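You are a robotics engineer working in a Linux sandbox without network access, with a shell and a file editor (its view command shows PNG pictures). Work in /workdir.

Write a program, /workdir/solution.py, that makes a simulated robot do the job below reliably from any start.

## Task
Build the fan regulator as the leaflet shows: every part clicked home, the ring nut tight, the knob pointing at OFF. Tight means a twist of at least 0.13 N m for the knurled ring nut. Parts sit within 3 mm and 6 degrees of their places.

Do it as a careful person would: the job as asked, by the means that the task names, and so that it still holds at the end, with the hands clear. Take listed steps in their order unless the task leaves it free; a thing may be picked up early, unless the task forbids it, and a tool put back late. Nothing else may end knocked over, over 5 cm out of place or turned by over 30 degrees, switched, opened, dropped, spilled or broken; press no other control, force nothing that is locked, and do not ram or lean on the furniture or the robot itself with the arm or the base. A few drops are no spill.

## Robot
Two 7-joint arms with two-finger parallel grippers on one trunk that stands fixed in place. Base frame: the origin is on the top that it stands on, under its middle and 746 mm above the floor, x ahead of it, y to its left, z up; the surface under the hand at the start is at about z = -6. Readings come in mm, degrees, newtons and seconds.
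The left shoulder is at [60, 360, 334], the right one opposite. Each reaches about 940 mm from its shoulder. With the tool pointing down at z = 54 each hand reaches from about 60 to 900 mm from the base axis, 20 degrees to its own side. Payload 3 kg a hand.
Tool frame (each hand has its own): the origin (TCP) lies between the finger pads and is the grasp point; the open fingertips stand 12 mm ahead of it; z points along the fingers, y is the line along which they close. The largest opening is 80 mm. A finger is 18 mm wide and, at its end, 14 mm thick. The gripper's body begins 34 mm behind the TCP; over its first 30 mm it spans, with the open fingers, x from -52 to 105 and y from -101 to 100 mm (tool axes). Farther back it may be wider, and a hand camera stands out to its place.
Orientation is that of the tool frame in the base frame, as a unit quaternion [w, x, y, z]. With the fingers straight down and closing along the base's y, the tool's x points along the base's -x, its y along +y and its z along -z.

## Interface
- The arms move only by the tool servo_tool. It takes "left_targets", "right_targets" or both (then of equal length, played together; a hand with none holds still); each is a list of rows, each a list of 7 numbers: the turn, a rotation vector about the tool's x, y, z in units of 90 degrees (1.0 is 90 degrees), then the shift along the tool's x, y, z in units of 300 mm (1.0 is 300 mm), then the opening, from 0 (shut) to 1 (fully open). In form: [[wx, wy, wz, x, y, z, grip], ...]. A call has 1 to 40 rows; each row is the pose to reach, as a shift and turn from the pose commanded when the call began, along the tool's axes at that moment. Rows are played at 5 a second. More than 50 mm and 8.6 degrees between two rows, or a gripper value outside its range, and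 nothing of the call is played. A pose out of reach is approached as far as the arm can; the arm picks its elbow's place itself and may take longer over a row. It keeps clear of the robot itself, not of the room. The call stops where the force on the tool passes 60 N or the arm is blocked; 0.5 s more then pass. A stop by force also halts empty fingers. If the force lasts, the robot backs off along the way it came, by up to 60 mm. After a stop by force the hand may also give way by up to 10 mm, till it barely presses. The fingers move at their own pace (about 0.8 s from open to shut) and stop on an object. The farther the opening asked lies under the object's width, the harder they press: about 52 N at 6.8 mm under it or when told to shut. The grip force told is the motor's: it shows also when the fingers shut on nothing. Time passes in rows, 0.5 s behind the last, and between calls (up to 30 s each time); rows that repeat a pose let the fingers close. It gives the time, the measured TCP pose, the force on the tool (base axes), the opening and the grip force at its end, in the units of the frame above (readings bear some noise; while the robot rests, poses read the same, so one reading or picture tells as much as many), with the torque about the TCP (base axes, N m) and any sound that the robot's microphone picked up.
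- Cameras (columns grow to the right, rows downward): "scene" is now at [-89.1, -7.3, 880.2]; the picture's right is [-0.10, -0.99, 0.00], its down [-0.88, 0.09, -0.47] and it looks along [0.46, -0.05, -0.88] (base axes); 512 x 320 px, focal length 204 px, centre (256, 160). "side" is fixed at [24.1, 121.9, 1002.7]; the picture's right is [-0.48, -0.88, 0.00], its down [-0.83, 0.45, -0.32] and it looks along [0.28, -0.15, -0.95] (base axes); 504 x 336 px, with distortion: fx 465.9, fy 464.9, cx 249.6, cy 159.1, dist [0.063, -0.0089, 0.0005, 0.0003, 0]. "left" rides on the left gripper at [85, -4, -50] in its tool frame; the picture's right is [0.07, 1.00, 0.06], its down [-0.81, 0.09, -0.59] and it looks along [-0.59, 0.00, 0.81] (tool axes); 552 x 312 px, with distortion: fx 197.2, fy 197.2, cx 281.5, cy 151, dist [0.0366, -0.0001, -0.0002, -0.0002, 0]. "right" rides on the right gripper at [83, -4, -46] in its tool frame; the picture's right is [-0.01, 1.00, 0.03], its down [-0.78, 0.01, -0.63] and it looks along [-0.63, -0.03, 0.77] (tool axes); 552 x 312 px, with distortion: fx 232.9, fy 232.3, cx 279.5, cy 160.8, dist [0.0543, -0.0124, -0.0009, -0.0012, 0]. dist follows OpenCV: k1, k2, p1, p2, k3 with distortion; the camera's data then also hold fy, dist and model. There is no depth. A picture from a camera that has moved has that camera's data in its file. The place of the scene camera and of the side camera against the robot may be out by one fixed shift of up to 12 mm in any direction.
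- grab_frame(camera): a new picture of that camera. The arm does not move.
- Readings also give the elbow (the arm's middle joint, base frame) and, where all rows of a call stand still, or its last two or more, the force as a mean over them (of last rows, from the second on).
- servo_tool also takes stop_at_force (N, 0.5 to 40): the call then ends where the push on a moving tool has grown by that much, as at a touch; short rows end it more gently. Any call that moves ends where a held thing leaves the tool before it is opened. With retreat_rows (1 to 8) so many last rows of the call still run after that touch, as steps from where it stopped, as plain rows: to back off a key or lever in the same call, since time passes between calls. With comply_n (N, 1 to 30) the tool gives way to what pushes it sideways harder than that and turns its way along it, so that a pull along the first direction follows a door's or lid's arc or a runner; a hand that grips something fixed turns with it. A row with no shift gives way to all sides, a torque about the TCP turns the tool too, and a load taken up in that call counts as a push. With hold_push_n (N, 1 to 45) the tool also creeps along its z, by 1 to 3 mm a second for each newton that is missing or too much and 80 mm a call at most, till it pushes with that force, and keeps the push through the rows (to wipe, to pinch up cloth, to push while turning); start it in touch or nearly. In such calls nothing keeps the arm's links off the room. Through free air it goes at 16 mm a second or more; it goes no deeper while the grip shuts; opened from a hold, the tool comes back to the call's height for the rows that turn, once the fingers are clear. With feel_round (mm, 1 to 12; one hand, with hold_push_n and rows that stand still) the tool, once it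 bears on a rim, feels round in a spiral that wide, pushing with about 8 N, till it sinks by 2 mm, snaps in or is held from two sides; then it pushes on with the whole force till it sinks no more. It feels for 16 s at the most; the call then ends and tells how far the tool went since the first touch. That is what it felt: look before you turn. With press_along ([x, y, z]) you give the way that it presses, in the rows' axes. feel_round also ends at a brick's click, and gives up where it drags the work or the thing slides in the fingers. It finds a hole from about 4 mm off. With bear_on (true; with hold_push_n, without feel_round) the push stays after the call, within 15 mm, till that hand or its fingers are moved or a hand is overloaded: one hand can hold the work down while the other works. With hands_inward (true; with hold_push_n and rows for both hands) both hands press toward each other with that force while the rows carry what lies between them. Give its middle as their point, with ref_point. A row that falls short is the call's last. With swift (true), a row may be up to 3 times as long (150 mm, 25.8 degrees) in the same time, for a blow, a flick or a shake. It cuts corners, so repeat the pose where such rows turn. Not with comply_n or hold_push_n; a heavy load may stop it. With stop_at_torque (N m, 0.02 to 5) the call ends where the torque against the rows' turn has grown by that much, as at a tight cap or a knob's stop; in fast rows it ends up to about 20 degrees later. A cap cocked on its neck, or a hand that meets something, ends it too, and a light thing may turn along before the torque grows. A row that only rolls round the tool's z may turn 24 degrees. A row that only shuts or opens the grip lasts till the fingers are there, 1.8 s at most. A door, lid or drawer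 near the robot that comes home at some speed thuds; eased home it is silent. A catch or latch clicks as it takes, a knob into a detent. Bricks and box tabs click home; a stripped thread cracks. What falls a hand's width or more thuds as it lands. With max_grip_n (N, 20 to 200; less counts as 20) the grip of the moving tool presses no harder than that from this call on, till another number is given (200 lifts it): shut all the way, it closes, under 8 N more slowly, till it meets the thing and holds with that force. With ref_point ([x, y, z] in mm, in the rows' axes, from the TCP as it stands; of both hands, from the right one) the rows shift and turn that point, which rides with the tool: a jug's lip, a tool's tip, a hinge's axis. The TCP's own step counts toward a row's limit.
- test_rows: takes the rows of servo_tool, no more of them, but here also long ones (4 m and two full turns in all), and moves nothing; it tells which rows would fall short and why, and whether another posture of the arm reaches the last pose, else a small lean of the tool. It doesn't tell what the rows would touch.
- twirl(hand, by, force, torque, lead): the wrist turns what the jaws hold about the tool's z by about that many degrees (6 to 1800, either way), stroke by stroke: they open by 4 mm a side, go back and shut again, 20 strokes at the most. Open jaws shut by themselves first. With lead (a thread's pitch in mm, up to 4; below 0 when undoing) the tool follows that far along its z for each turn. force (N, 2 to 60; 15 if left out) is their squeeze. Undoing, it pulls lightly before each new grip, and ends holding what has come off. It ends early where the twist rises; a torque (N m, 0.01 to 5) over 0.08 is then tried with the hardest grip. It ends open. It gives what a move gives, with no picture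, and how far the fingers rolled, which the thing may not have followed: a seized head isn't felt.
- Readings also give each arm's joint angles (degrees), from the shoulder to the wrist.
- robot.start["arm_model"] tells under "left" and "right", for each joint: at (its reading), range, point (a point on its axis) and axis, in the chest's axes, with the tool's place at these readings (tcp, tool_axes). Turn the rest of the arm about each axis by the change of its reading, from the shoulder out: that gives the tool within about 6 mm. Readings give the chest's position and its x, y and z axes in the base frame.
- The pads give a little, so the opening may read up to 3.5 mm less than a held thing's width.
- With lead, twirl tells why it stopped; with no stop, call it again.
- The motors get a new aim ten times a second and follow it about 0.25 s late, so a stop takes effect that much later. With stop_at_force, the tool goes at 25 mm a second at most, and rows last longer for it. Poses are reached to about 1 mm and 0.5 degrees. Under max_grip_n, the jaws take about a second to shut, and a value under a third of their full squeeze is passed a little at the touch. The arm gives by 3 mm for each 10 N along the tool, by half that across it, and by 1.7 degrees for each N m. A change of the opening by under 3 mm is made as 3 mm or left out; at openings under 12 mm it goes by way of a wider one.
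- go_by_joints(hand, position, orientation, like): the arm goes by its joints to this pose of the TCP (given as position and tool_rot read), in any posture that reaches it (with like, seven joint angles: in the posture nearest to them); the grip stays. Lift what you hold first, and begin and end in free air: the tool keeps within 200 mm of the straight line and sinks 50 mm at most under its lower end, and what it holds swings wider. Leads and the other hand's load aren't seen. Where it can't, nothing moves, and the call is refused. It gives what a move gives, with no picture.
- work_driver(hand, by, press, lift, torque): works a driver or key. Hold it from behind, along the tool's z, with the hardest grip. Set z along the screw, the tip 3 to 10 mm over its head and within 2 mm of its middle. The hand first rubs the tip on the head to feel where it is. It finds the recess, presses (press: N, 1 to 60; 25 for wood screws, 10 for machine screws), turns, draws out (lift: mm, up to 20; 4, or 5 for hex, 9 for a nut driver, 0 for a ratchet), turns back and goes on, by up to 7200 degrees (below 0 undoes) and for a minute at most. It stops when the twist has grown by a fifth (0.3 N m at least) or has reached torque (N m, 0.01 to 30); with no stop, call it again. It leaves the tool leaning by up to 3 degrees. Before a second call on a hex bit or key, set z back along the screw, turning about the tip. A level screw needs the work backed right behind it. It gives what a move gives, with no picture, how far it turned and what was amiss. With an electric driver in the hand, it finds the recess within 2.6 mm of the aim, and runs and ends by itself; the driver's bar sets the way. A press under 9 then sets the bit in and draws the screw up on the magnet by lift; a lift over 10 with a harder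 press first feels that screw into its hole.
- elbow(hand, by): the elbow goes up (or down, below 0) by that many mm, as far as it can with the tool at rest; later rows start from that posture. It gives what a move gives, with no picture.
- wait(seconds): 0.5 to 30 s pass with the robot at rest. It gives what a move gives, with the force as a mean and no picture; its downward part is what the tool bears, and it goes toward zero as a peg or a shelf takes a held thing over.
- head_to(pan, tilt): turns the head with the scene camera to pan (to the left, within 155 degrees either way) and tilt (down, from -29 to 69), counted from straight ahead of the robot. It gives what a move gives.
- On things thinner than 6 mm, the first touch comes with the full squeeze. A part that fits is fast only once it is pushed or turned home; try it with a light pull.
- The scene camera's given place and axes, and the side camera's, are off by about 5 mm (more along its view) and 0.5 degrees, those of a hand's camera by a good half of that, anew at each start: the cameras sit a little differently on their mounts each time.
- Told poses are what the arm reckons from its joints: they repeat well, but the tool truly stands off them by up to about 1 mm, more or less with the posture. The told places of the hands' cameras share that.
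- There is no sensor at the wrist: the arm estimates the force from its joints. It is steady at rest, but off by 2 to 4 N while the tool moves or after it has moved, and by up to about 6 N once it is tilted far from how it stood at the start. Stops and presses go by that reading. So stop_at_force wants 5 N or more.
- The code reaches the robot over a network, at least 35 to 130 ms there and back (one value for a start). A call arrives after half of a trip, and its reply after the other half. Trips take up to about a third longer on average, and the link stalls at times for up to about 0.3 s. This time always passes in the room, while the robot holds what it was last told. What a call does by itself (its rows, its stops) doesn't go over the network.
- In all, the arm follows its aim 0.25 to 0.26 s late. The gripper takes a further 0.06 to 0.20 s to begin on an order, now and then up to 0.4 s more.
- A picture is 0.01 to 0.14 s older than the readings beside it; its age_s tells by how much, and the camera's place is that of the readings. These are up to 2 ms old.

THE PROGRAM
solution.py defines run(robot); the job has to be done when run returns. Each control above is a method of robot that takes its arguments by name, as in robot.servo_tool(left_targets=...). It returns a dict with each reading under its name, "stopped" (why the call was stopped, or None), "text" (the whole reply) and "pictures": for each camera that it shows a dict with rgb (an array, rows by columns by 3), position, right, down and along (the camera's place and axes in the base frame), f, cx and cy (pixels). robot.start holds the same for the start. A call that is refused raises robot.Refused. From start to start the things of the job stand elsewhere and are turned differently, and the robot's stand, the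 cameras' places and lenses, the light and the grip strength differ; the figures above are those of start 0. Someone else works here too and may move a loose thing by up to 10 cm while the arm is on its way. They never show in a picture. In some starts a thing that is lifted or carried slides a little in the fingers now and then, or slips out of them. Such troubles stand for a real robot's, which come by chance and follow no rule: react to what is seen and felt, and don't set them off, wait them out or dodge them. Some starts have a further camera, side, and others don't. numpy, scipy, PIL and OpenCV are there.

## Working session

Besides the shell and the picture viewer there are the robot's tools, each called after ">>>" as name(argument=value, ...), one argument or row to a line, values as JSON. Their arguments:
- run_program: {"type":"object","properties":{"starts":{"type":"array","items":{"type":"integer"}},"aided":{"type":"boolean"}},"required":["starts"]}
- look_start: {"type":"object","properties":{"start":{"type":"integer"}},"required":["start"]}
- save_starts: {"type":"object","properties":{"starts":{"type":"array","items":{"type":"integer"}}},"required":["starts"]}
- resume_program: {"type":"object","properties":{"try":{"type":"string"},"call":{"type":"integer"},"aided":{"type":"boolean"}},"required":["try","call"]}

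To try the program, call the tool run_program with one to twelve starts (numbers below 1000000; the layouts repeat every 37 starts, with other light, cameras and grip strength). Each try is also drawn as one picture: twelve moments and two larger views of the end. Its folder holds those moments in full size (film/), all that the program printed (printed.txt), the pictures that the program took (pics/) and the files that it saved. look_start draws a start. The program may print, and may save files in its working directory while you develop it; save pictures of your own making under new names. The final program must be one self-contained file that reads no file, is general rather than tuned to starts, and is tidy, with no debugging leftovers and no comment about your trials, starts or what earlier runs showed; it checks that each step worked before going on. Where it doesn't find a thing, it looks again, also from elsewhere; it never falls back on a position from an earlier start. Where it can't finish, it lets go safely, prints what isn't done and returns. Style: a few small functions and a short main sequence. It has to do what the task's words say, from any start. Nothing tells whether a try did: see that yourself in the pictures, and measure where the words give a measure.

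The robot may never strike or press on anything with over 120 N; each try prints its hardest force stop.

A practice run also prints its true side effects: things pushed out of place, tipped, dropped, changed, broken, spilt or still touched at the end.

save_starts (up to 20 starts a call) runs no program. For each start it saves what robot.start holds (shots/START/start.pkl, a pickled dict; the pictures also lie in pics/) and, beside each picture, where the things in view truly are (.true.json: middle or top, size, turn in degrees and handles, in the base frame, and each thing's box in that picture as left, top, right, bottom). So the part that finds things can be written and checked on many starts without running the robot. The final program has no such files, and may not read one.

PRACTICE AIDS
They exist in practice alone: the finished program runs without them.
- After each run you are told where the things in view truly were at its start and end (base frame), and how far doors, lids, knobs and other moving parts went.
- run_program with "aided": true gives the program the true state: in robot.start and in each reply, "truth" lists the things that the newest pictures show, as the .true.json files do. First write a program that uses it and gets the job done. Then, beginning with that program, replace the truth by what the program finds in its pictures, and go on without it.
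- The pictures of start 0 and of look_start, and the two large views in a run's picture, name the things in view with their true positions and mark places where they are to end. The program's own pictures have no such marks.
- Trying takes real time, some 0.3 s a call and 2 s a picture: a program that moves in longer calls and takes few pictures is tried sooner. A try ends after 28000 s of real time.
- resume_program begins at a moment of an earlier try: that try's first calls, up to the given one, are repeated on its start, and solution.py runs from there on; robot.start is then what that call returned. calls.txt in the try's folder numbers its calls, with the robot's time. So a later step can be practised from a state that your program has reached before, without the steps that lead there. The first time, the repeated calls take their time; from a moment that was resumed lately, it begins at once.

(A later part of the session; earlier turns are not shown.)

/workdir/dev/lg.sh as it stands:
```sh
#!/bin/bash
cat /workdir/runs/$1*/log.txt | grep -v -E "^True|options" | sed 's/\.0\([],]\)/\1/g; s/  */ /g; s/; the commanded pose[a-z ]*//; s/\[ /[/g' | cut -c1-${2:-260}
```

```bash
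cd /workdir; cp dev/old/final81.py solution.py; dev/lg.sh 082_start3041 200 | sed -n 1,110p
```

```text
mat q0.46 [373.56 60.97 6.12] leaflet q0.48 [612.6 1.83 166.8 ] {}
calibrated left 10 q0.67 [371.46 60.12 6.96] 0.929 [0.77 1.14 -0.49] {}
calibrated right 10 q0.65 [371.36 59.95 6.22] 0.928 [1.74 -2.14 0.77] {}
leaflet [610.8 2.03 166.87]
 stock cover [0.88, 0.03, 0.01] @[455. -52. 21.7] tilt 0
 stock circuit board [0.75] @[426.5 256.5 19.9] tilt 0
 stock knob [0.81, 0.05, 0.17] @[237.9 -152.2 14.7] tilt 0
 stock rotary switch [0.72, 0.23, 0.01] @[298.1 303.5 18.5] tilt 90
 stock dial plate [0.76, 0.01] @[399.9 -201.7 19.4] tilt 0
 stock large capacitor [0.97, 0.07, 0.01] @[294.9 361.7 12.3] tilt 90
 stock ceramic resistor [1, 0.3, 0.02, 0.01] @[272.4 27.1 10.2] tilt 90
 stock ring nut [0.3, 0.03, 0.06] @[226.3 -261.4 5.4] tilt 52
 stock medium capacitor [0.85] @[349.7 201.6 10.8] tilt 90
 stock terminal block [0.97, 0.04, 0.16, 0.03] @[334.3 156.1 10.7] tilt 90
 stock small capacitor [1, 0.05, 0.05] @[253.4 88.6 10.1] tilt 90
circuit board t133 call 86
 locate ['r20', 'r22'] q0.78 a0.87 @[426.3 256.4 19.8] tilt 0
 picked right tilt 0->0 cost -7.8 FINAL w 43.7/44.5 t182 call 100
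 load 23 q0.82/0.82 [0.06 0.15 0.28] [0. -0.2 0.2] @[372.1 59.9 61. ] tilt 0
 host 1 q0.64/0.64 [-0.2 0.2] [-0.]
 touch [-0.8 0.3 1. ] [-0.7 -1.5 0.4] 24 @[371.4 60. 20.1] tilt 0
 press 31.0/5 30.8/16 30.0/20 snap
 inspect 25 q0.85/0.85 [0.7 0.6 -0.2] [0.1 -0.2 0. ] snap @[372.1 60.5 19.9] tilt 0
 host 3 q0.84/0.84 [0.7 0.6] [0.]
 FITTED seated
rotary switch t214 call 125
 locate ['r28', 'r30'] q0.61 a0.75 @[298. 303.5 17.7] tilt 90
 picked right tilt 15->55 cost -2.9 w 27.8/27.8 t245 call 143
 locate ['r31', 'r33'] q0.61 a0.66 @[324. -100.2 29. ] tilt 0
 picked right tilt 0->0 cost -7.9 FINAL w 26.9/27.8 t295 call 176
 load 34 q0.45/0.45 [-0. 0.03 0.21] [-0. 0.1 0. ] @[371.8 62.1 81.9] tilt 1
 host 1 q0.81/0.81 [-0.3 0.3] [-0.]
 touch [-0. 0.1 1.3] [0.8 -0.5 0. ] 35 @[372.1 60.5 42.9] tilt 0
 press 39.5/5 39.3/17 38.3/22 snap
 host 3 q0.78/0.78 [0.1 0.1] [-0.1]
 inspect 36 q0.64/0.64 [-0.2 0.1 -0.7] [-0.2 0.1 -0.1] snap @[372.1 60.6 42.2] tilt 0
 FITTED seated
small capacitor t328 call 203
 locate ['l39', 'l41'] q0.88 a0.96 @[253.5 88.8 10.3] tilt 90
 picked left tilt 25->50 cost -3.0 w 15.4/16.3 t361 call 221
 locate ['l42', 'l44'] q0.71 a0.98 @[265.6 -62.8 13.1] tilt 0
 picked left tilt 0->0 cost -7.6 FINAL w 15.8/16.3 t407 call 246
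 load 45 q0.78/0.78 [0. -0. 0.66] [-0. -0.1 0. ] @[370.8 38.1 84.8] tilt 0
 host 1 q0.93/0.93 [-0.2 0.2] [0.1]
 touch [-0.1 0. 1.5] [1.2 0.2 -0.1] 46 @[370.9 38.5 26.9] tilt 0
 press 40.2/6 35.7/47 35.6/52 NO CLICK
 host 3 q0.82/0.82 [0. -0.1] [0.1]
 inspect 47 q0.73/0.73 [-0. -0. 0.7] [-0.1 -0.3 -1. ] @[370.9 38.4 27.6] tilt 0
 FINGERTIPS small capacitor
 press 47.3/3 46.5/36 46.3/41 snap
 FITTED seated
medium capacitor t465 call 291
 locate ['l50', 'l52'] q0.83 a0.89 @[350.1 201.9 11.4] tilt 90
 ELBOW 80 left [81.8 11. -51.1 150.7 12.7 43.5 -101.3] [351.23 205.62 74.44] [25.51 3.65 0. 161.85 67.64 26.89 -146.7 ] [146. -27. -126. 161. 51. 5. -141.]
 ELBOW 80 left [81.8 11. -51.1 150.7 12.7 43.5 -101.3] [351.23 205.62 74.44] [25.51 3.65 0. 161.85 67.64 26.89 -146.7 ] [136. -31. -128. 165. 2. 1. -105.]
 ELBOW 80 left [81.8 11. -51.1 150.7 12.7 43.5 -101.3] [351.23 205.62 74.44] [25.51 3.65 0. 161.85 67.64 26.89 -146.7 ] [134. -33. -133. 164. -25. 1. -85.]
 ELBOW 80 left [81.8 11. -51.1 150.7 12.7 43.5 -101.3] [351.23 205.62 74.44] [25.51 3.65 0. 161.85 67.64 26.89 -146.7 ] [134. -33. -131. 165. -15. 1. -93.]
 picked left tilt 50->-25 cost -2.8 w 19.5/20.1 t495 call 306
 locate ['l53', 'l55'] q0.77 a0.99 @[322.2 -85.4 14.2] tilt 0
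 picked left tilt 0->-0 cost -7.7 FINAL w 19.5/20.1 t548 call 338
 load 56 q0.81/0.81 [0.02 -0.01 0.87] [-0. -0.1 0. ] @[376.2 102.2 85.9] tilt 0
 host 1 q0.95/0.95 [-0.1 -0.2] [-0.]
 touch [0.3 -0.4 1.3] [0.3 -0.5 -1.2] 57 @[374.9 102.4 27.9] tilt 0
 press 41.5/4 36.6/45 36.3/53 NO CLICK
 host 3 q0.77/0.77 [0.1 -0.3] [0.]
 inspect 58 q0.58/0.58 [1.8 -0.2 1.5] [4.5 -0.8 -1.5] @[376.2 102.1 29.3] tilt 5
 NOT FITTED UNSEATED
 locate ['l61', 'l63'] q0.68 a0.40 @[376.3 102.1 29.7] tilt 12
 picked left tilt 1->12 cost -3.0 w 8.3/8.9 t615 call 390
 untwist left [32. -13. -16. 69. -5. 123. 14.] 
 locate ['r64', 'r66'] q0.65 a1.00 @[320.3 -84.9 13.5] tilt 0
 picked right tilt 0->0 cost -7.7 FINAL w 19.5/20.0 t665 call 420
 load 67 q0.68/0.68 [-0.01 0.02 0.45] [0. 0.1 -0. ] @[375. 102.2 84.2] tilt 0
 host 1 q0.86/0.86 [-0.6 -0.1] [-0.2]
 touch [-0.1 -0.5 1.5] [0.1 -1.1 0.7] 68 @[375. 101.9 27.1] tilt 0
 press 40.9/5 36.6/43 35.7/49 snap pop
 host 3 q0.74/0.74 [0.2 -0.7] [-0.1]
 inspect 69 q0.73/0.73 [-0. 0.1 0.8] [-0.4 -0.3 -0.3] snap pop @[375.2 101.3 27.9] tilt 0
 FINGERTIPS medium capacitor
 press 48.2/6 47.5/51 47.5/55 snap pop snap
 FINGERTIPS circuit board
 press 35.7/6 35.3/44 35.3/49 NO CLICK
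 FINGERTIPS rotary switch
 press 79.5/5 79.2/48 79.1/54 NO CLICK
 FINGERTIPS small capacitor
 press 45.9/5 45.4/43 45.3/48 NO CLICK
 FINGERTIPS medium capacitor
 press 48.0/4 47.4/44 47.3/51 NO CLICK
 FITTED seated
large capacitor t805 call 548
 locate ['r72', 'r74'] q0.86 a0.75 @[295.9 362.2 11.4] tilt 90
 picked right tilt 0->0 cost 0.1 w 24.2/24.7 t837 call 565
 locate ['r75', 'r77'] q0.76 a0.92 @[323.8 -86.3 11.4] tilt 90
 picked right tilt 25->50 cost -3.4 w 24.2/24.7 t877 call 590
 locate ['r78', 'r80'] q0.75 a0.15 @[273.2 -45.6 14.3] tilt 0
 picked right tilt 0->0 cost -7.8 FINAL w 24.2/24.7 t920 call 615
 load 81 q0.72/0.72 [-0.01 0.03 0.84] [0. 0.2 0. ] @[374.3 84.7 85.4] tilt 0
 host 1 q0.85/0.85 [-0. 1.] [-0.1]
 touch [-0.5 0.5 1.4] [-0.4 0.3 -0.6] 82 @[374.1 84.5 28. ] tilt 0
 press 40.1/3 39.4/30 37.9/32 snap
 host 3 q0.77/0.77 [0.4 1.2] [-0.2]
 inspect 83 q0.85/0.84 [-0.1 0.1 -0.2] [-0.8 0. 0.1] snap @[374.7 85.8 27.8] tilt 1
 FITTED seated
terminal block t960 call 647
 locate ['r86', 'r88'] q0.74 a1.00 @[335.1 156.9 10.6] tilt 90
 picked right tilt 15->15 cost 0.4 w 13.9/13.9 t986 call 661
 locate ['r89', 'r91'] q0.71 a1.00 @[277.8 -81.5 10.5] tilt 90
 picked right tilt 25->50 cost -3.3 w 17.6/18.6 t1023 call 683
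 locate ['r92', 'r94'] q0.76 a0.83 @[276.4 106.7 13.3] tilt 0
 picked right tilt 0->0 cost -7.7 FINAL w 17.8/18.6 t1066 call 706
```

```bash
cd /workdir; cat dev/sp.sh; dev/sp.sh 082_start3041 250 292 | cut -c1-230; dev/sp.sh 082_start3041 346 366 | cut -c1-230;  dev/sp.sh 082_start3041 428 550 | cut -c1-230
```

```text
#!/bin/bash
awk -v a=$2 -v b=$3 '$1>=a && $1<=b' /workdir/runs/$1/spy.txt | sed "s/  */ /g; s/\[ /[/g; s/servo_tool //; s/'[a-z]*_targets': //; s/, /,/g" | cut -c1-${4:-230}
251 t415 l {6,'stop_at_force': 8} [370.9,39.0,50.7] [1.8,0.0,-0.2] [0.01,0.28,0.32] 15.8 41.9 [53,19,-6,146,8,15,-54] 
252 t416 l {8,'stop_at_force': 6} [370.9,38.8,40.3] [1.2,0.2,-0.1] [0.1,0.35,0.2] 15.8 41.9 [53,21,-5,146,8,14,-54] stopped in row 6 (left hand): the force on the tool changed by as much as was asked; the commanded pose now lies o
254 t418 l {2} [371.0,38.5,40.2] [-0.3,1.1,5.8] [0.14,0.34,0.21] 15.8 42.4 [53,21,-5,146,8,14,-54] 
255 t418 l {2} [371.0,38.4,40.2] [-2.3,3.0,13.6] [0.15,0.4,0.23] 15.8 41.9 [52,21,-5,146,8,14,-54] 
256 t419 l {2} [371.0,38.4,40.1] [-3.8,1.9,18.2] [0.18,0.46,0.23] 15.8 41.9 [52,21,-5,146,8,14,-54] 
257 t420 l {2} [371.3,38.1,39.4] [-5.3,2.9,24.7] [0.16,0.46,0.27] 15.8 42.2 [52,21,-5,146,8,14,-54] 
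258 t421 l {2} [371.2,37.7,36.9] [-6.7,3.4,24.4] [0.08,0.21,0.16] 15.8 42.4 [52,21,-5,146,8,13,-54] 
259 t422 l {2} [371.1,37.8,36.0] [-7.0,4.2,28.5] [0.17,0.18,0.07] 15.8 42.1 [52,22,-5,145,8,13,-54] 
260 t423 l {2} [371.1,37.7,35.8] [-8.5,5.4,33.5] [0.23,0.16,0.07] 15.8 42.4 [52,22,-5,145,8,13,-54] 
261 t424 l {2} [371.1,37.6,35.7] [-10.2,4.1,38.7] [0.26,0.2,0.11] 15.8 42.0 [52,22,-4,145,8,13,-54] 
262 t425 l {2} [371.1,37.5,35.7] [-12.5,6.6,47.1] [0.29,0.19,0.09] 15.8 41.7 [52,22,-4,145,8,13,-54] 
263 t426 l {2} [371.1,37.4,35.6] [-13.4,7.6,52.4] [0.33,0.24,0.09] 15.8 42.7 [52,22,-4,145,8,13,-54] 
264 t427 l {2} [371.9,37.1,37.8] [-1.0,0.4,7.2] [0.06,0.23,0.07] 15.8 42.5 [52,21,-4,146,8,13,-54] stopped in row 2 (left hand): the force on the tool passed its limit at 64 N (the readings are from after the stop); the commanded 
265 t428 l {1} [371.9,37.0,37.9] [0.9,-0.4,3.7] [0.07,0.2,0.07] 15.8 42.2 [52,21,-4,146,8,13,-54] {'stops so far': '1,the hardest at 64 N'}
266 t430 l {1,'max_grip_n': 200} [372.1,37.2,37.7] [0.4,-0.5,-0.4] [0.01,0.11,0.17] 24.8 0.2 [52,21,-4,145,8,13,-54] {'stops so far': '1,the hardest at 64 N'}
267 t431 l {4} [370.8,37.7,89.2] [0.7,-0.1,-1.4] [0.12,0.2,0.15] 24.8 0.0 [53,12,-7,147,5,20,-51] {'stops so far': '1,the hardest at 64 N'}
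269 t434 l {7} [360.6,31.8,94.2] [0.1,1.0,-2.3] [-0.08,0.16,0.19] 80.0 0.1 [50,11,-2,148,1,21,-73] {'stops so far': '1,the hardest at 64 N'}
272 t439 l {22} [381.4,32.1,94.2] [-1.4,0.5,-0.6] [0.02,-0.09,0.07] 80.0 0.2 [68,13,-20,145,12,23,36] {'stops so far': '1,the hardest at 64 N'}
275 t446 l {30} [364.9,49.6,94.8] [0.4,-0.4,-2.1] [0.01,0.14,0.16] 80.0 0.0 [33,10,12,150,-6,21,-160] {'stops so far': '1,the hardest at 64 N'}
277 t447 l {1} [364.8,49.6,94.7] [0.2,-0.6,-2.1] [0.02,0.1,0.17] 0.0 31.0 [33,10,12,149,-6,21,-160] {'stops so far': '1,the hardest at 64 N'}
279 t452 l {18} [370.8,38.3,90.7] [-0.2,0.5,-1.4] [0.03,0.25,0.06] 0.0 31.7 [51,12,-5,147,3,21,-50] {'stops so far': '1,the hardest at 64 N'}
280 t454 l {5,'stop_at_force': 8} [370.8,38.5,54.1] [0.9,-0.2,0.6] [0.22,0.22,0.2] 0.0 31.5 [53,18,-6,146,7,16,-53] {'stops so far': '1,the hardest at 64 N'}
281 t455 l {9,'stop_at_force': 6} [370.3,38.2,47.4] [-1.2,-0.7,-1.2] [0.0,0.23,0.11] 0.0 30.9 [53,19,-5,146,8,15,-53] stopped in row 5 (left hand): the force on the tool changed by as much as was asked; the commanded pose now lies
282 t456 l {2} [370.5,38.3,47.3] [-2.0,-1.7,2.6] [0.05,0.32,0.05] 0.0 31.6 [52,19,-5,146,8,15,-54] {'stops so far': '1,the hardest at 64 N'}
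283 t457 l {2} [370.6,38.1,47.1] [-4.0,0.2,10.6] [0.02,0.41,0.05] 0.0 30.8 [52,20,-5,146,8,15,-54] {'stops so far': '1,the hardest at 64 N'}
284 t458 l {2} [370.6,38.0,47.1] [-6.1,1.3,16.1] [0.07,0.37,0.02] 0.0 31.6 [52,20,-5,146,8,15,-54] {'stops so far': '1,the hardest at 64 N'}
285 t459 l {2} [370.6,37.9,46.9] [-7.2,4.8,24.8] [0.02,0.29,-0.06] 0.0 31.5 [53,20,-5,146,8,14,-53] {'stops so far': '1,the hardest at 64 N'}
286 t460 l {2} [371.0,37.7,46.6] [-9.3,5.4,30.1] [0.03,0.42,-0.07] 0.0 31.6 [53,20,-5,146,7,14,-53] {'stops so far': '1,the hardest at 64 N'}
287 t461 l {2} [371.0,37.5,46.5] [-10.8,6.8,35.5] [0.05,0.42,-0.06] 0.0 31.4 [53,20,-5,146,7,14,-53] {'stops so far': '1,the hardest at 64 N'}
288 t462 l {2} [371.0,37.1,46.3] [-11.5,6.9,41.0] [0.12,0.36,0.01] 0.0 31.1 [53,20,-5,146,7,14,-53] {'heard': 'snap','stops so far': '1,the hardest at 64 N'}
289 t464 l {6} [370.5,37.5,46.1] [-5.6,1.8,11.8] [-0.21,0.03,0.09] 0.0 31.6 [53,20,-5,146,7,14,-53] {'stops so far': '1,the hardest at 64 N'}
290 t464 l {2} [370.5,37.6,46.3] [-3.1,-0.7,2.6] [-0.24,0.0,0.08] 0.0 32.0 [53,20,-5,146,7,14,-53] {'stops so far': '1,the hardest at 64 N'}
291 t466 l {3} [370.8,37.9,87.8] [-0.3,-0.6,-0.2] [-0.01,0.17,0.14] 0.0 31.0 [54,12,-7,148,4,20,-50] {'stops so far': '1,the hardest at 64 N'}
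346 t559 l {1} [374.6,103.3,52.6] [-0.9,0.1,-0.1] [-0.07,0.05,0.09] 19.5 42.3 [33,15,5,154,-5,12,-51] {'stops so far': '1,the hardest at 64 N'}
347 t560 l {1} [374.7,102.3,52.6] [0.6,0.6,-1.0] [0.11,0.1,0.21] 19.5 42.3 [34,15,4,154,-6,12,-50] {'stops so far': '1,the hardest at 64 N'}
348 t562 l {9,'stop_at_force': 6} [374.4,102.3,41.6] [0.3,-0.5,-1.2] [-0.02,0.08,0.04] 19.5 42.4 [34,17,4,153,-7,10,-49] stopped in row 7 (left hand): the force on the tool changed by as much as was asked; the commanded pose now l
350 t562 l {2} [374.7,102.1,41.5] [-0.9,0.3,4.2] [0.0,0.09,0.02] 19.5 41.9 [34,17,4,153,-7,10,-49] {'stops so far': '1,the hardest at 64 N'}
351 t564 l {2} [374.9,102.2,41.4] [-3.6,-0.6,11.6] [-0.03,0.12,0.01] 19.5 42.0 [34,17,4,153,-7,10,-50] {'stops so far': '1,the hardest at 64 N'}
352 t564 l {2} [375.3,102.3,41.6] [-4.8,0.8,17.5] [-0.01,0.18,0.03] 19.5 41.6 [34,17,4,153,-7,10,-49] {'stops so far': '1,the hardest at 64 N'}
353 t565 l {2} [375.5,102.1,41.3] [-6.6,1.8,22.9] [0.0,0.16,0.01] 19.5 41.9 [34,17,4,153,-7,10,-49] {'stops so far': '1,the hardest at 64 N'}
354 t566 l {2} [375.3,101.5,39.1] [-5.0,3.7,25.3] [0.0,-0.08,0.13] 19.5 42.2 [34,18,4,153,-7,9,-49] {'stops so far': '1,the hardest at 64 N'}
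355 t567 l {2} [375.3,101.2,37.6] [-6.1,2.2,28.8] [-0.06,0.05,0.02] 19.5 41.8 [34,18,4,153,-7,9,-49] {'stops so far': '1,the hardest at 64 N'}
356 t568 l {2} [375.3,101.1,37.1] [-7.1,2.7,33.9] [0.05,0.06,-0.02] 19.5 42.2 [35,18,3,153,-7,8,-49] {'stops so far': '1,the hardest at 64 N'}
357 t569 l {2} [375.4,101.3,36.7] [-8.6,3.3,39.1] [0.09,0.02,-0.03] 19.5 41.9 [35,18,3,153,-7,8,-49] {'stops so far': '1,the hardest at 64 N'}
358 t570 l {2} [375.4,101.2,36.6] [-10.6,4.4,44.8] [0.08,-0.03,-0.05] 19.5 42.0 [35,18,3,153,-8,8,-48] {'stops so far': '1,the hardest at 64 N'}
359 t571 l {2} [375.3,101.1,36.3] [-13.1,5.7,53.1] [0.11,-0.05,-0.04] 19.5 42.1 [35,18,2,153,-8,8,-48] {'stops so far': '1,the hardest at 64 N'}
360 t572 l {1} [375.9,100.8,39.3] [-2.6,0.0,8.9] [0.33,-0.3,0.2] 19.5 42.0 [35,18,3,153,-8,8,-48] stopped in row 1 (left hand): the force on the tool passed its limit at 62 N (the readings are from after the stop); the commanded p
361 t573 l {1} [375.9,100.8,39.3] [-1.4,0.5,6.6] [0.32,-0.29,0.18] 19.5 41.8 [35,18,2,153,-8,8,-48] {'stops so far': '2,the hardest at 64 N'}
362 t574 l {1,'max_grip_n': 200} [375.9,100.9,39.3] [-1.5,-0.8,-1.7] [0.34,-0.23,0.21] 28.5 0.0 [35,18,2,153,-8,8,-48] {'stops so far': '2,the hardest at 64 N'}
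363 t576 l {4} [375.0,101.3,89.8] [1.1,0.0,-1.6] [0.03,0.19,0.21] 28.5 0.1 [33,7,6,155,-4,16,-51] {'stops so far': '2,the hardest at 64 N'}
365 t578 l {3} [369.2,91.5,96.2] [0.1,0.1,-1.5] [0.04,-0.06,0.33] 79.7 0.0 [33,7,7,154,-2,20,-48] {'stops so far': '2,the hardest at 64 N'}
428 t674 r {1} [375.6,102.1,51.1] [-0.3,0.6,-0.9] [-0.3,0.19,-0.15] 19.5 42.2 [20,36,33,122,-38,32,-5] {'stops so far': '2,the hardest at 64 N'}
429 t674 r {1} [374.4,101.3,51.4] [0.2,0.6,-1.3] [-0.32,0.23,-0.17] 19.5 42.2 [20,36,34,122,-38,32,-5] {'stops so far': '2,the hardest at 64 N'}
430 t676 r {8,'stop_at_force': 6} [374.5,101.8,41.0] [0.1,-1.1,0.7] [-0.09,0.06,-0.02] 19.5 42.2 [21,38,32,122,-39,32,-5] stopped in row 6 (right hand): the force on the tool changed by as much as was asked; the commanded pose now
432 t677 r {2} [374.7,101.9,40.9] [-0.7,-2.6,5.3] [-0.13,0.08,-0.02] 19.5 42.1 [21,38,32,122,-39,32,-5] {'stops so far': '2,the hardest at 64 N'}
433 t678 r {2} [374.9,102.0,40.8] [-1.5,-2.5,11.7] [-0.12,0.09,-0.02] 19.5 42.3 [21,38,32,122,-39,31,-5] {'stops so far': '2,the hardest at 64 N'}
434 t679 r {2} [375.2,102.1,40.5] [-2.6,-4.2,16.9] [-0.16,0.11,-0.05] 19.5 41.7 [21,38,32,122,-39,31,-5] {'stops so far': '2,the hardest at 64 N'}
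435 t680 r {2} [375.3,102.6,40.1] [-2.2,-6.0,23.1] [-0.19,0.05,-0.07] 19.5 42.2 [21,38,32,122,-39,31,-4] {'stops so far': '2,the hardest at 64 N'}
436 t681 r {2} [375.4,103.2,39.0] [-3.2,-7.0,26.6] [-0.16,0.15,-0.09] 19.5 42.0 [21,38,32,121,-39,31,-4] {'stops so far': '2,the hardest at 64 N'}
437 t682 r {2} [375.6,103.3,38.3] [-3.5,-6.0,28.3] [-0.18,0.22,-0.04] 19.5 41.9 [21,38,32,121,-39,31,-4] {'stops so far': '2,the hardest at 64 N'}
438 t683 r {2} [375.5,103.7,37.1] [-4.4,-7.9,32.2] [-0.21,0.19,-0.08] 19.5 42.2 [22,38,32,121,-40,31,-4] {'stops so far': '2,the hardest at 64 N'}
439 t684 r {2} [375.5,103.8,36.8] [-6.1,-10.1,37.7] [-0.22,0.14,-0.13] 19.5 41.9 [22,38,31,121,-40,31,-4] {'stops so far': '2,the hardest at 64 N'}
440 t685 r {2} [375.5,103.9,36.6] [-7.4,-12.0,43.0] [-0.25,0.09,-0.12] 19.5 42.0 [22,38,31,121,-40,30,-4] {'stops so far': '2,the hardest at 64 N'}
441 t686 r {2} [375.4,103.9,35.7] [-9.9,-15.0,49.4] [-0.12,0.1,-0.06] 19.5 41.7 [22,38,31,121,-40,30,-4] {'heard': 'snap','stops so far': '2,the hardest at 64 N'}
442 t688 r {7} [375.4,103.8,36.0] [-1.7,-2.5,15.5] [0.07,-0.08,-0.02] 19.5 42.2 [22,38,31,121,-40,30,-4] {'stops so far': '2,the hardest at 64 N'}
443 t688 r {2} [375.3,103.5,37.2] [0.0,0.3,7.9] [-0.07,0.03,-0.07] 19.5 42.1 [22,38,32,121,-39,31,-4] {'heard': 'pop','stops so far': '2,the hardest at 64 N'}
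444 t689 r {1} [375.3,102.2,37.4] [-0.7,-0.3,4.6] [-0.06,-0.01,-0.14] 19.5 41.9 [21,38,32,121,-39,31,-4] {'stops so far': '2,the hardest at 64 N'}
445 t691 r {1,'max_grip_n': 200} [375.1,102.2,37.5] [-0.6,-0.5,0.1] [0.01,0.02,-0.15] 28.5 0.0 [21,38,32,122,-39,31,-4] {'stops so far': '2,the hardest at 64 N'}
446 t692 r {4} [374.8,101.8,86.9] [0.2,1.2,-0.7] [-0.17,0.09,-0.18] 28.5 0.1 [17,32,37,124,-34,35,-8] {'stops so far': '2,the hardest at 64 N'}
447 t694 elbow r {'by': 150} [374.9,102.5,87.1] [-0.4,0.7,-0.9] [-0.18,0.1,-0.2] 28.5 0.1 [43,26,12,125,-10,31,-24] {'stops so far': '2,the hardest at 64 N'}
449 t696 r {6} [381.4,118.5,97.4] [-0.1,-0.8,-0.3] [-0.15,-0.08,-0.34] 80.0 0.1 [48,26,8,122,-7,33,1] {'stops so far': '2,the hardest at 64 N'}
452 t701 r {22} [356.8,99.2,98.3] [-0.3,-0.3,-0.3] [-0.1,0.13,-0.28] 80.0 0.2 [25,26,30,127,-24,32,-107] {'stops so far': '2,the hardest at 64 N'}
455 t709 r {35} [391.6,94.8,97.7] [0.5,-0.6,-1.4] [-0.04,0.17,-0.16] 80.0 0.0 [62,24,-8,124,6,32,75] {'stops so far': '2,the hardest at 64 N'}
456 t710 r {2} [391.6,95.8,97.2] [1.2,0.7,-1.9] [-0.22,0.23,-0.27] 80.0 0.0 [63,24,-9,124,7,32,79] {'stops so far': '2,the hardest at 64 N'}
458 t712 r {1} [391.7,95.9,97.3] [1.2,0.7,-1.9] [-0.21,0.23,-0.27] 0.0 32.4 [63,24,-9,124,7,32,79] {'stops so far': '2,the hardest at 64 N'}
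460 t717 r {22} [375.9,101.6,89.9] [0.5,-1.0,1.1] [-0.14,0.21,-0.19] 0.0 32.2 [42,25,14,125,-12,31,-22] {'stops so far': '2,the hardest at 64 N'}
461 t718 r {5,'stop_at_force': 8} [375.5,101.1,54.4] [1.6,-0.4,1.4] [-0.09,0.17,-0.17] 0.0 32.5 [42,30,12,124,-14,27,-21] {'stops so far': '2,the hardest at 64 N'}
462 t719 r {1} [375.5,101.1,54.8] [1.6,-0.3,1.4] [-0.1,0.18,-0.17] 0.0 32.5 [42,30,12,124,-14,27,-21] {'stops so far': '2,the hardest at 64 N'}
463 t721 r {8,'stop_at_force': 6} [375.2,101.8,48.9] [0.5,0.2,3.1] [-0.26,0.09,-0.15] 0.0 32.3 [43,31,12,124,-14,26,-21] stopped in row 6 (right hand): the force on the tool changed by as much as was asked; the commanded pose now 
464 t722 r {2} [374.9,101.7,48.2] [0.3,-0.2,5.7] [-0.21,0.11,-0.07] 0.0 32.0 [43,31,12,124,-14,26,-21] {'stops so far': '2,the hardest at 64 N'}
465 t723 r {2} [375.1,101.8,48.1] [-1.3,-0.9,11.4] [-0.24,0.14,-0.07] 0.0 32.5 [43,31,12,124,-14,26,-21] {'stops so far': '2,the hardest at 64 N'}
466 t724 r {2} [375.1,102.0,48.0] [-0.8,-2.2,15.8] [-0.27,0.13,-0.07] 0.0 32.2 [43,31,12,124,-14,26,-21] {'stops so far': '2,the hardest at 64 N'}
467 t725 r {2} [375.1,102.2,47.9] [-2.6,-5.1,23.1] [-0.34,0.18,-0.07] 0.0 32.3 [43,31,12,124,-14,26,-21] {'stops so far': '2,the hardest at 64 N'}
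468 t726 r {2} [375.2,102.5,47.8] [-3.7,-6.4,27.6] [-0.37,0.2,-0.08] 0.0 32.4 [43,31,12,124,-14,26,-21] {'stops so far': '2,the hardest at 64 N'}
469 t726 r {2} [375.2,102.7,47.8] [-4.4,-5.7,31.6] [-0.37,0.22,-0.09] 0.0 32.9 [43,31,12,124,-14,26,-21] {'stops so far': '2,the hardest at 64 N'}
470 t728 r {2} [375.2,103.0,47.7] [-6.2,-8.1,38.6] [-0.4,0.25,-0.1] 0.0 32.6 [43,31,12,124,-14,26,-21] {'stops so far': '2,the hardest at 64 N'}
471 t728 r {2} [375.5,103.3,47.6] [-7.4,-10.0,43.6] [-0.43,0.27,-0.1] 0.0 31.9 [43,31,12,124,-14,26,-21] {'stops so far': '2,the hardest at 64 N'}
472 t729 r {2} [375.5,103.4,47.5] [-9.2,-12.9,50.6] [-0.49,0.3,-0.1] 0.0 32.4 [43,31,12,124,-14,26,-21] {'stops so far': '2,the hardest at 64 N'}
473 t730 r {2} [375.5,103.4,47.5] [-10.1,-12.3,54.6] [-0.47,0.32,-0.12] 0.0 32.3 [43,31,12,124,-14,26,-21] {'stops so far': '2,the hardest at 64 N'}
474 t732 r {8} [375.2,102.7,47.5] [-1.3,-2.2,20.0] [-0.2,0.2,-0.18] 0.0 32.1 [43,31,12,124,-14,26,-21] {'heard': 'snap','stops so far': '2,the hardest at 64 N'}
475 t734 r {3} [375.2,102.6,47.6] [-0.3,1.8,8.6] [-0.13,0.18,-0.17] 0.0 32.9 [42,31,12,124,-14,26,-21] {'stops so far': '2,the hardest at 64 N'}
476 t734 r {1} [375.2,102.2,47.7] [0.0,0.7,5.0] [-0.21,0.18,-0.11] 0.0 31.8 [42,31,12,124,-14,26,-21] {'stops so far': '2,the hardest at 64 N'}
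477 t736 r {3} [374.8,101.3,88.1] [0.2,0.5,-0.8] [-0.03,0.11,-0.22] 0.0 32.3 [41,26,14,125,-12,30,-22] {'stops so far': '2,the hardest at 64 N'}
478 t737 r {1} [374.9,101.3,88.7] [0.4,0.4,-0.7] [-0.02,0.19,-0.18] 33.9 0.0 [41,26,14,125,-12,30,-22] {'stops so far': '2,the hardest at 64 N'}
480 t738 r {4} [372.4,59.5,90.3] [-1.2,0.0,0.9] [-0.06,0.12,-0.16] 33.9 0.0 [38,21,14,133,-11,27,-25] {'stops so far': '2,the hardest at 64 N'}
481 t741 r {6,'stop_at_force': 8} [372.2,59.2,41.9] [-0.6,0.4,1.4] [-0.19,-0.02,-0.03] 33.9 0.1 [39,28,12,131,-14,22,-23] {'stops so far': '2,the hardest at 64 N'}
482 t741 r {1} [372.5,59.3,43.2] [-0.9,0.5,0.9] [-0.21,0.01,-0.16] 33.9 0.1 [40,28,12,131,-15,22,-22] {'stops so far': '2,the hardest at 64 N'}
483 t743 r {9,'stop_at_force': 6} [372.7,59.2,35.7] [-0.9,-0.7,1.6] [-0.13,0.1,0.06] 33.9 0.3 [40,29,11,131,-15,21,-22] stopped in row 5 (right hand): the force on the tool changed by as much as was asked; the commanded pose now l
484 t744 r {2} [372.8,59.3,35.7] [-1.9,-2.1,6.0] [-0.15,0.12,0.07] 34.1 0.3 [40,29,11,131,-15,21,-22] {'stops so far': '2,the hardest at 64 N'}
485 t745 r {2} [372.8,59.3,35.6] [-4.0,-4.8,13.7] [-0.19,0.15,0.06] 34.1 1.1 [40,29,11,131,-15,21,-22] {'stops so far': '2,the hardest at 64 N'}
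486 t746 r {2} [372.8,59.3,35.5] [-5.3,-6.5,18.8] [-0.21,0.18,0.05] 34.1 0.1 [40,29,11,131,-15,21,-22] {'stops so far': '2,the hardest at 64 N'}
487 t747 r {2} [372.8,59.4,35.4] [-7.2,-9.0,26.2] [-0.25,0.21,0.05] 34.1 0.2 [40,29,11,131,-15,21,-22] {'stops so far': '2,the hardest at 64 N'}
488 t748 r {2} [372.8,59.5,35.4] [-8.5,-10.7,31.3] [-0.26,0.25,0.05] 34.1 0.3 [40,29,11,131,-15,21,-22] {'stops so far': '2,the hardest at 64 N'}
489 t749 r {2} [372.8,59.6,35.3] [-10.4,-13.3,39.0] [-0.3,0.28,0.04] 34.1 0.3 [40,29,11,131,-15,21,-22] {'stops so far': '2,the hardest at 64 N'}
490 t750 r {2} [372.9,59.7,35.3] [-11.7,-15.0,43.9] [-0.31,0.31,0.04] 34.1 0.1 [40,29,11,131,-15,21,-22] {'stops so far': '2,the hardest at 64 N'}
491 t751 r {2} [372.9,59.6,35.3] [-12.9,-16.9,49.1] [-0.34,0.33,0.04] 34.1 0.1 [40,29,11,131,-15,21,-22] {'stops so far': '2,the hardest at 64 N'}
492 t752 r {2} [373.1,59.8,35.8] [-0.3,-1.1,4.2] [-0.23,0.13,0.02] 33.9 0.1 [40,29,12,130,-15,22,-22] stopped in row 2 (right hand): the force on the tool passed its limit at 62 N (the readings are from after the stop); the comman
493 t753 r {4} [372.8,59.8,88.9] [0.7,-0.9,-0.4] [-0.19,0.11,-0.09] 33.9 0.0 [37,21,15,132,-12,27,-25] {'stops so far': '3,the hardest at 64 N'}
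494 t754 r {1} [372.8,59.8,89.7] [0.9,-0.9,-0.8] [-0.19,0.17,-0.07] 0.0 33.0 [37,21,15,132,-12,28,-25] {'stops so far': '3,the hardest at 64 N'}
496 t755 r {3} [377.2,58.7,89.6] [0.8,-1.1,-0.6] [-0.25,0.22,0.0] 0.0 32.8 [37,22,15,132,-12,28,-25] {'stops so far': '3,the hardest at 64 N'}
497 t756 r {1,'stop_at_force': 8} [377.4,60.2,86.0] [0.7,-0.4,-0.3] [-0.24,0.13,0.18] 0.0 32.5 [37,22,15,132,-12,27,-25] {'stops so far': '3,the hardest at 64 N'}
498 t757 r {1} [376.2,59.1,85.9] [0.8,-0.3,0.1] [-0.28,0.14,0.05] 0.0 32.7 [37,22,15,132,-12,27,-25] {'stops so far': '3,the hardest at 64 N'}
499 t758 r {1} [377.5,58.8,87.2] [1.0,-0.5,-0.2] [-0.19,0.19,0.02] 0.0 32.1 [37,22,15,132,-12,27,-25] {'stops so far': '3,the hardest at 64 N'}
500 t758 r {1} [377.6,58.9,85.8] [1.3,-0.5,0.2] [-0.16,0.28,0.01] 0.0 32.8 [37,22,15,132,-12,27,-25] {'stops so far': '3,the hardest at 64 N'}
501 t759 r {1} [376.8,59.7,86.7] [1.3,-0.6,0.2] [-0.19,0.21,-0.07] 0.0 32.7 [37,22,15,132,-12,27,-25] {'stops so far': '3,the hardest at 64 N'}
502 t761 r {9,'stop_at_force': 6} [377.2,59.5,79.6] [0.8,-0.7,0.2] [-0.14,0.18,-0.08] 0.0 32.4 [37,23,14,132,-13,26,-24] stopped in row 5 (right hand): the force on the tool changed by as much as was asked; the commanded pose now 
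503 t762 r {2} [377.3,59.6,79.5] [0.0,-1.7,5.4] [-0.06,0.13,-0.11] 0.0 32.3 [37,23,15,131,-12,27,-25] {'stops so far': '3,the hardest at 64 N'}
504 t763 r {2} [377.4,59.7,79.5] [-1.9,-4.5,12.6] [-0.09,0.18,-0.11] 0.0 32.2 [37,23,15,131,-12,27,-25] {'stops so far': '3,the hardest at 64 N'}
505 t764 r {2} [377.4,59.7,79.5] [-3.0,-3.8,16.8] [-0.08,0.22,-0.12] 0.0 32.8 [37,23,15,131,-12,27,-25] {'stops so far': '3,the hardest at 64 N'}
506 t765 r {2} [377.5,59.7,79.4] [-4.8,-6.2,24.1] [-0.09,0.28,-0.12] 0.0 32.5 [37,23,15,131,-12,27,-25] {'stops so far': '3,the hardest at 64 N'}
507 t766 r {2} [377.5,59.8,79.4] [-6.3,-8.1,29.2] [-0.11,0.32,-0.12] 0.0 32.6 [37,23,15,131,-12,27,-25] {'stops so far': '3,the hardest at 64 N'}
508 t766 r {2} [377.7,59.9,79.2] [-7.5,-10.4,36.3] [-0.16,0.36,-0.1] 0.0 32.4 [37,23,15,131,-12,27,-25] {'stops so far': '3,the hardest at 64 N'}
509 t767 r {2} [377.6,59.9,79.2] [-6.8,-12.1,41.0] [-0.17,0.39,-0.08] 0.0 33.0 [37,23,15,131,-12,27,-25] {'stops so far': '3,the hardest at 64 N'}
510 t768 r {2} [377.7,59.9,79.2] [-8.5,-14.3,47.9] [-0.2,0.43,-0.09] 0.0 32.9 [37,23,15,131,-12,27,-25] {'stops so far': '3,the hardest at 64 N'}
511 t769 r {2} [377.7,59.9,79.1] [-10.0,-16.4,53.5] [-0.21,0.47,-0.08] 0.0 32.4 [37,23,15,131,-12,27,-25] {'stops so far': '3,the hardest at 64 N'}
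512 t770 r {1} [377.8,60.4,79.5] [-0.9,-1.0,4.1] [-0.15,0.18,-0.05] 0.2 1.0 [37,23,15,131,-12,27,-25] stopped in row 1 (right hand): the force on the tool passed its limit at 61 N (the readings are from after the stop); the comman
513 t771 r {1} [377.3,59.8,88.4] [-0.4,-0.8,-0.3] [-0.13,0.17,-0.17] 0.0 0.0 [36,22,16,132,-12,28,-25] {'stops so far': '4,the hardest at 64 N'}
514 t772 r {1} [377.6,60.0,90.3] [-0.1,-1.3,-0.4] [-0.12,0.16,-0.21] 0.0 0.1 [36,22,16,132,-12,28,-25] {'stops so far': '4,the hardest at 64 N'}
516 t773 r {3} [371.6,37.6,89.1] [-0.3,-0.5,0.4] [-0.14,0.08,0.13] 0.0 0.1 [35,19,16,136,-11,26,-27] {'stops so far': '4,the hardest at 64 N'}
517 t775 r {5,'stop_at_force': 8} [371.2,37.4,53.7] [-0.9,0.2,-0.4] [-0.21,0.09,-0.07] 0.0 0.1 [37,24,13,135,-15,21,-24] {'stops so far': '4,the hardest at 64 N'}
518 t776 r {1} [371.0,37.3,53.4] [-0.6,0.1,0.0] [-0.13,0.06,-0.1] 0.0 0.0 [37,25,13,135,-15,22,-23] {'stops so far': '4,the hardest at 64 N'}
519 t776 r {1} [371.1,37.3,53.4] [-0.5,0.0,-0.1] [-0.11,0.08,-0.1] 0.0 0.0 [37,24,13,135,-15,21,-24] {'stops so far': '4,the hardest at 64 N'}
520 t778 r {9,'stop_at_force': 6} [370.4,36.9,46.0] [-0.2,-1.1,0.5] [0.09,0.1,-0.14] 0.0 0.2 [37,26,12,135,-16,21,-23] stopped in row 5 (right hand): the force on the tool changed by as much as was asked; the commanded pose now li
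521 t779 r {2} [370.5,36.9,45.9] [-1.0,-2.4,4.9] [0.08,0.13,-0.12] 0.2 0.5 [37,26,12,135,-16,20,-23] {'stops so far': '4,the hardest at 64 N'}
522 t780 r {2} [370.6,37.1,45.8] [-2.9,-5.0,12.8] [0.05,0.16,-0.13] 0.2 1.3 [37,26,12,135,-16,20,-23] {'stops so far': '4,the hardest at 64 N'}
523 t781 r {2} [370.8,37.3,45.7] [-4.1,-6.4,17.6] [0.03,0.19,-0.12] 0.2 0.5 [37,26,12,135,-16,20,-23] {'stops so far': '4,the hardest at 64 N'}
524 t782 r {2} [371.1,37.6,45.6] [-6.2,-6.8,25.0] [0.03,0.21,-0.13] 0.2 0.1 [37,26,12,135,-16,20,-23] {'stops so far': '4,the hardest at 64 N'}
525 t782 r {2} [371.2,37.6,45.5] [-7.4,-8.4,29.9] [0.02,0.24,-0.13] 0.2 0.4 [37,26,12,135,-16,20,-23] {'stops so far': '4,the hardest at 64 N'}
526 t784 r {2} [371.2,37.7,45.5] [-8.8,-10.2,35.2] [0.0,0.25,-0.14] 0.2 0.1 [37,26,12,135,-16,20,-23] {'stops so far': '4,the hardest at 64 N'}
527 t784 r {2} [371.3,37.7,45.4] [-10.8,-12.6,42.7] [-0.02,0.28,-0.14] 0.2 0.2 [37,26,12,135,-16,20,-23] {'stops so far': '4,the hardest at 64 N'}
528 t785 r {2} [371.3,37.8,45.3] [-12.1,-14.3,48.1] [-0.05,0.31,-0.15] 0.2 0.3 [37,26,12,135,-16,20,-23] {'stops so far': '4,the hardest at 64 N'}
529 t786 r {2} [371.5,38.0,45.9] [0.8,-0.6,0.8] [-0.01,0.16,-0.26] 0.0 0.4 [37,26,12,135,-16,20,-23] stopped in row 2 (right hand): the force on the tool passed its limit at 61 N (the readings are from after the stop); the command
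530 t788 r {3} [371.0,37.6,88.6] [-0.8,-0.6,-0.7] [-0.02,0.03,-0.05] 0.0 0.1 [35,19,16,136,-12,25,-26] {'stops so far': '5,the hardest at 64 N'}
531 t788 r {1} [370.9,37.8,89.9] [-1.2,-0.3,-0.7] [-0.05,-0.07,-0.15] 0.0 0.1 [35,19,16,136,-12,25,-26] {'stops so far': '5,the hardest at 64 N'}
533 t790 r {4} [375.5,101.2,89.3] [-0.9,0.2,-0.9] [-0.17,0.04,-0.23] 0.0 0.1 [39,26,16,125,-13,31,-22] {'stops so far': '5,the hardest at 64 N'}
534 t792 r {5,'stop_at_force': 8} [375.0,101.0,55.8] [0.5,-0.8,-0.2] [0.01,0.17,-0.26] 0.0 0.1 [40,30,14,124,-16,27,-19] {'stops so far': '5,the hardest at 64 N'}
535 t792 r {1} [374.8,101.2,54.4] [0.0,-0.8,0.0] [-0.05,0.04,-0.27] 0.0 0.0 [40,30,14,124,-16,27,-19] {'stops so far': '5,the hardest at 64 N'}
536 t793 r {1} [375.5,101.1,54.7] [-0.4,-0.8,-0.6] [-0.03,0.15,-0.22] 0.0 0.2 [40,30,14,124,-16,27,-20] {'stops so far': '5,the hardest at 64 N'}
537 t795 r {8,'stop_at_force': 6} [375.8,101.4,48.1] [-0.6,-0.8,0.4] [-0.29,0.14,-0.11] 0.0 0.6 [40,31,14,124,-16,26,-20] stopped in row 5 (right hand): the force on the tool changed by as much as was asked; the commanded pose now
538 t796 r {2} [375.8,101.4,48.0] [-1.3,-2.0,4.2] [-0.3,0.16,-0.12] 0.0 0.2 [40,31,14,124,-16,26,-20] {'stops so far': '5,the hardest at 64 N'}
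539 t797 r {2} [375.8,101.6,47.9] [-1.3,-4.2,11.1] [-0.34,0.16,-0.11] 0.0 0.4 [41,31,14,124,-16,26,-19] {'stops so far': '5,the hardest at 64 N'}
540 t798 r {2} [375.9,101.9,47.8] [-2.2,-5.5,15.5] [-0.36,0.18,-0.11] 0.0 0.1 [41,31,14,124,-16,26,-19] {'stops so far': '5,the hardest at 64 N'}
541 t799 r {2} [375.8,102.0,47.7] [-3.8,-6.3,22.3] [-0.37,0.22,-0.12] 0.0 0.0 [41,31,14,124,-16,26,-19] {'stops so far': '5,the hardest at 64 N'}
542 t800 r {2} [375.9,102.0,47.6] [-5.0,-8.0,27.0] [-0.4,0.24,-0.12] 0.0 0.1 [40,31,14,124,-16,26,-19] {'stops so far': '5,the hardest at 64 N'}
543 t800 r {2} [375.9,102.1,47.5] [-6.9,-10.9,34.6] [-0.44,0.28,-0.11] 0.0 0.0 [40,31,14,124,-16,26,-19] {'stops so far': '5,the hardest at 64 N'}
544 t801 r {2} [375.9,102.1,47.5] [-8.1,-12.5,39.0] [-0.45,0.3,-0.12] 0.0 0.1 [40,31,14,124,-16,26,-19] {'stops so far': '5,the hardest at 64 N'}
545 t802 r {2} [376.0,102.2,47.4] [-9.3,-14.5,44.1] [-0.47,0.33,-0.12] 0.0 0.4 [40,31,14,124,-16,26,-19] {'stops so far': '5,the hardest at 64 N'}
546 t803 r {2} [376.0,102.2,47.3] [-11.1,-16.9,51.2] [-0.52,0.36,-0.13] 0.0 0.1 [41,32,14,124,-16,26,-19] {'stops so far': '5,the hardest at 64 N'}
547 t804 r {2} [376.3,102.6,48.0] [-0.4,-1.0,3.9] [-0.11,0.2,0.08] 0.0 0.2 [40,31,14,124,-16,26,-19] stopped in row 2 (right hand): the force on the tool passed its limit at 62 N (the readings are from after the stop); the command
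548 t806 r {3} [375.9,102.0,88.7] [0.1,-0.4,-0.6] [-0.16,0.19,-0.29] 0.0 0.2 [39,26,16,125,-14,30,-21] {'stops so far': '6,the hardest at 64 N'}
550 t810 r {11} [292.0,380.2,74.3] [1.0,-0.4,-0.7] [-0.14,0.05,0.04] 80.0 0.0 [63,63,16,60,-17,60,-10] {'stops so far': '6,the hardest at 64 N'}
```

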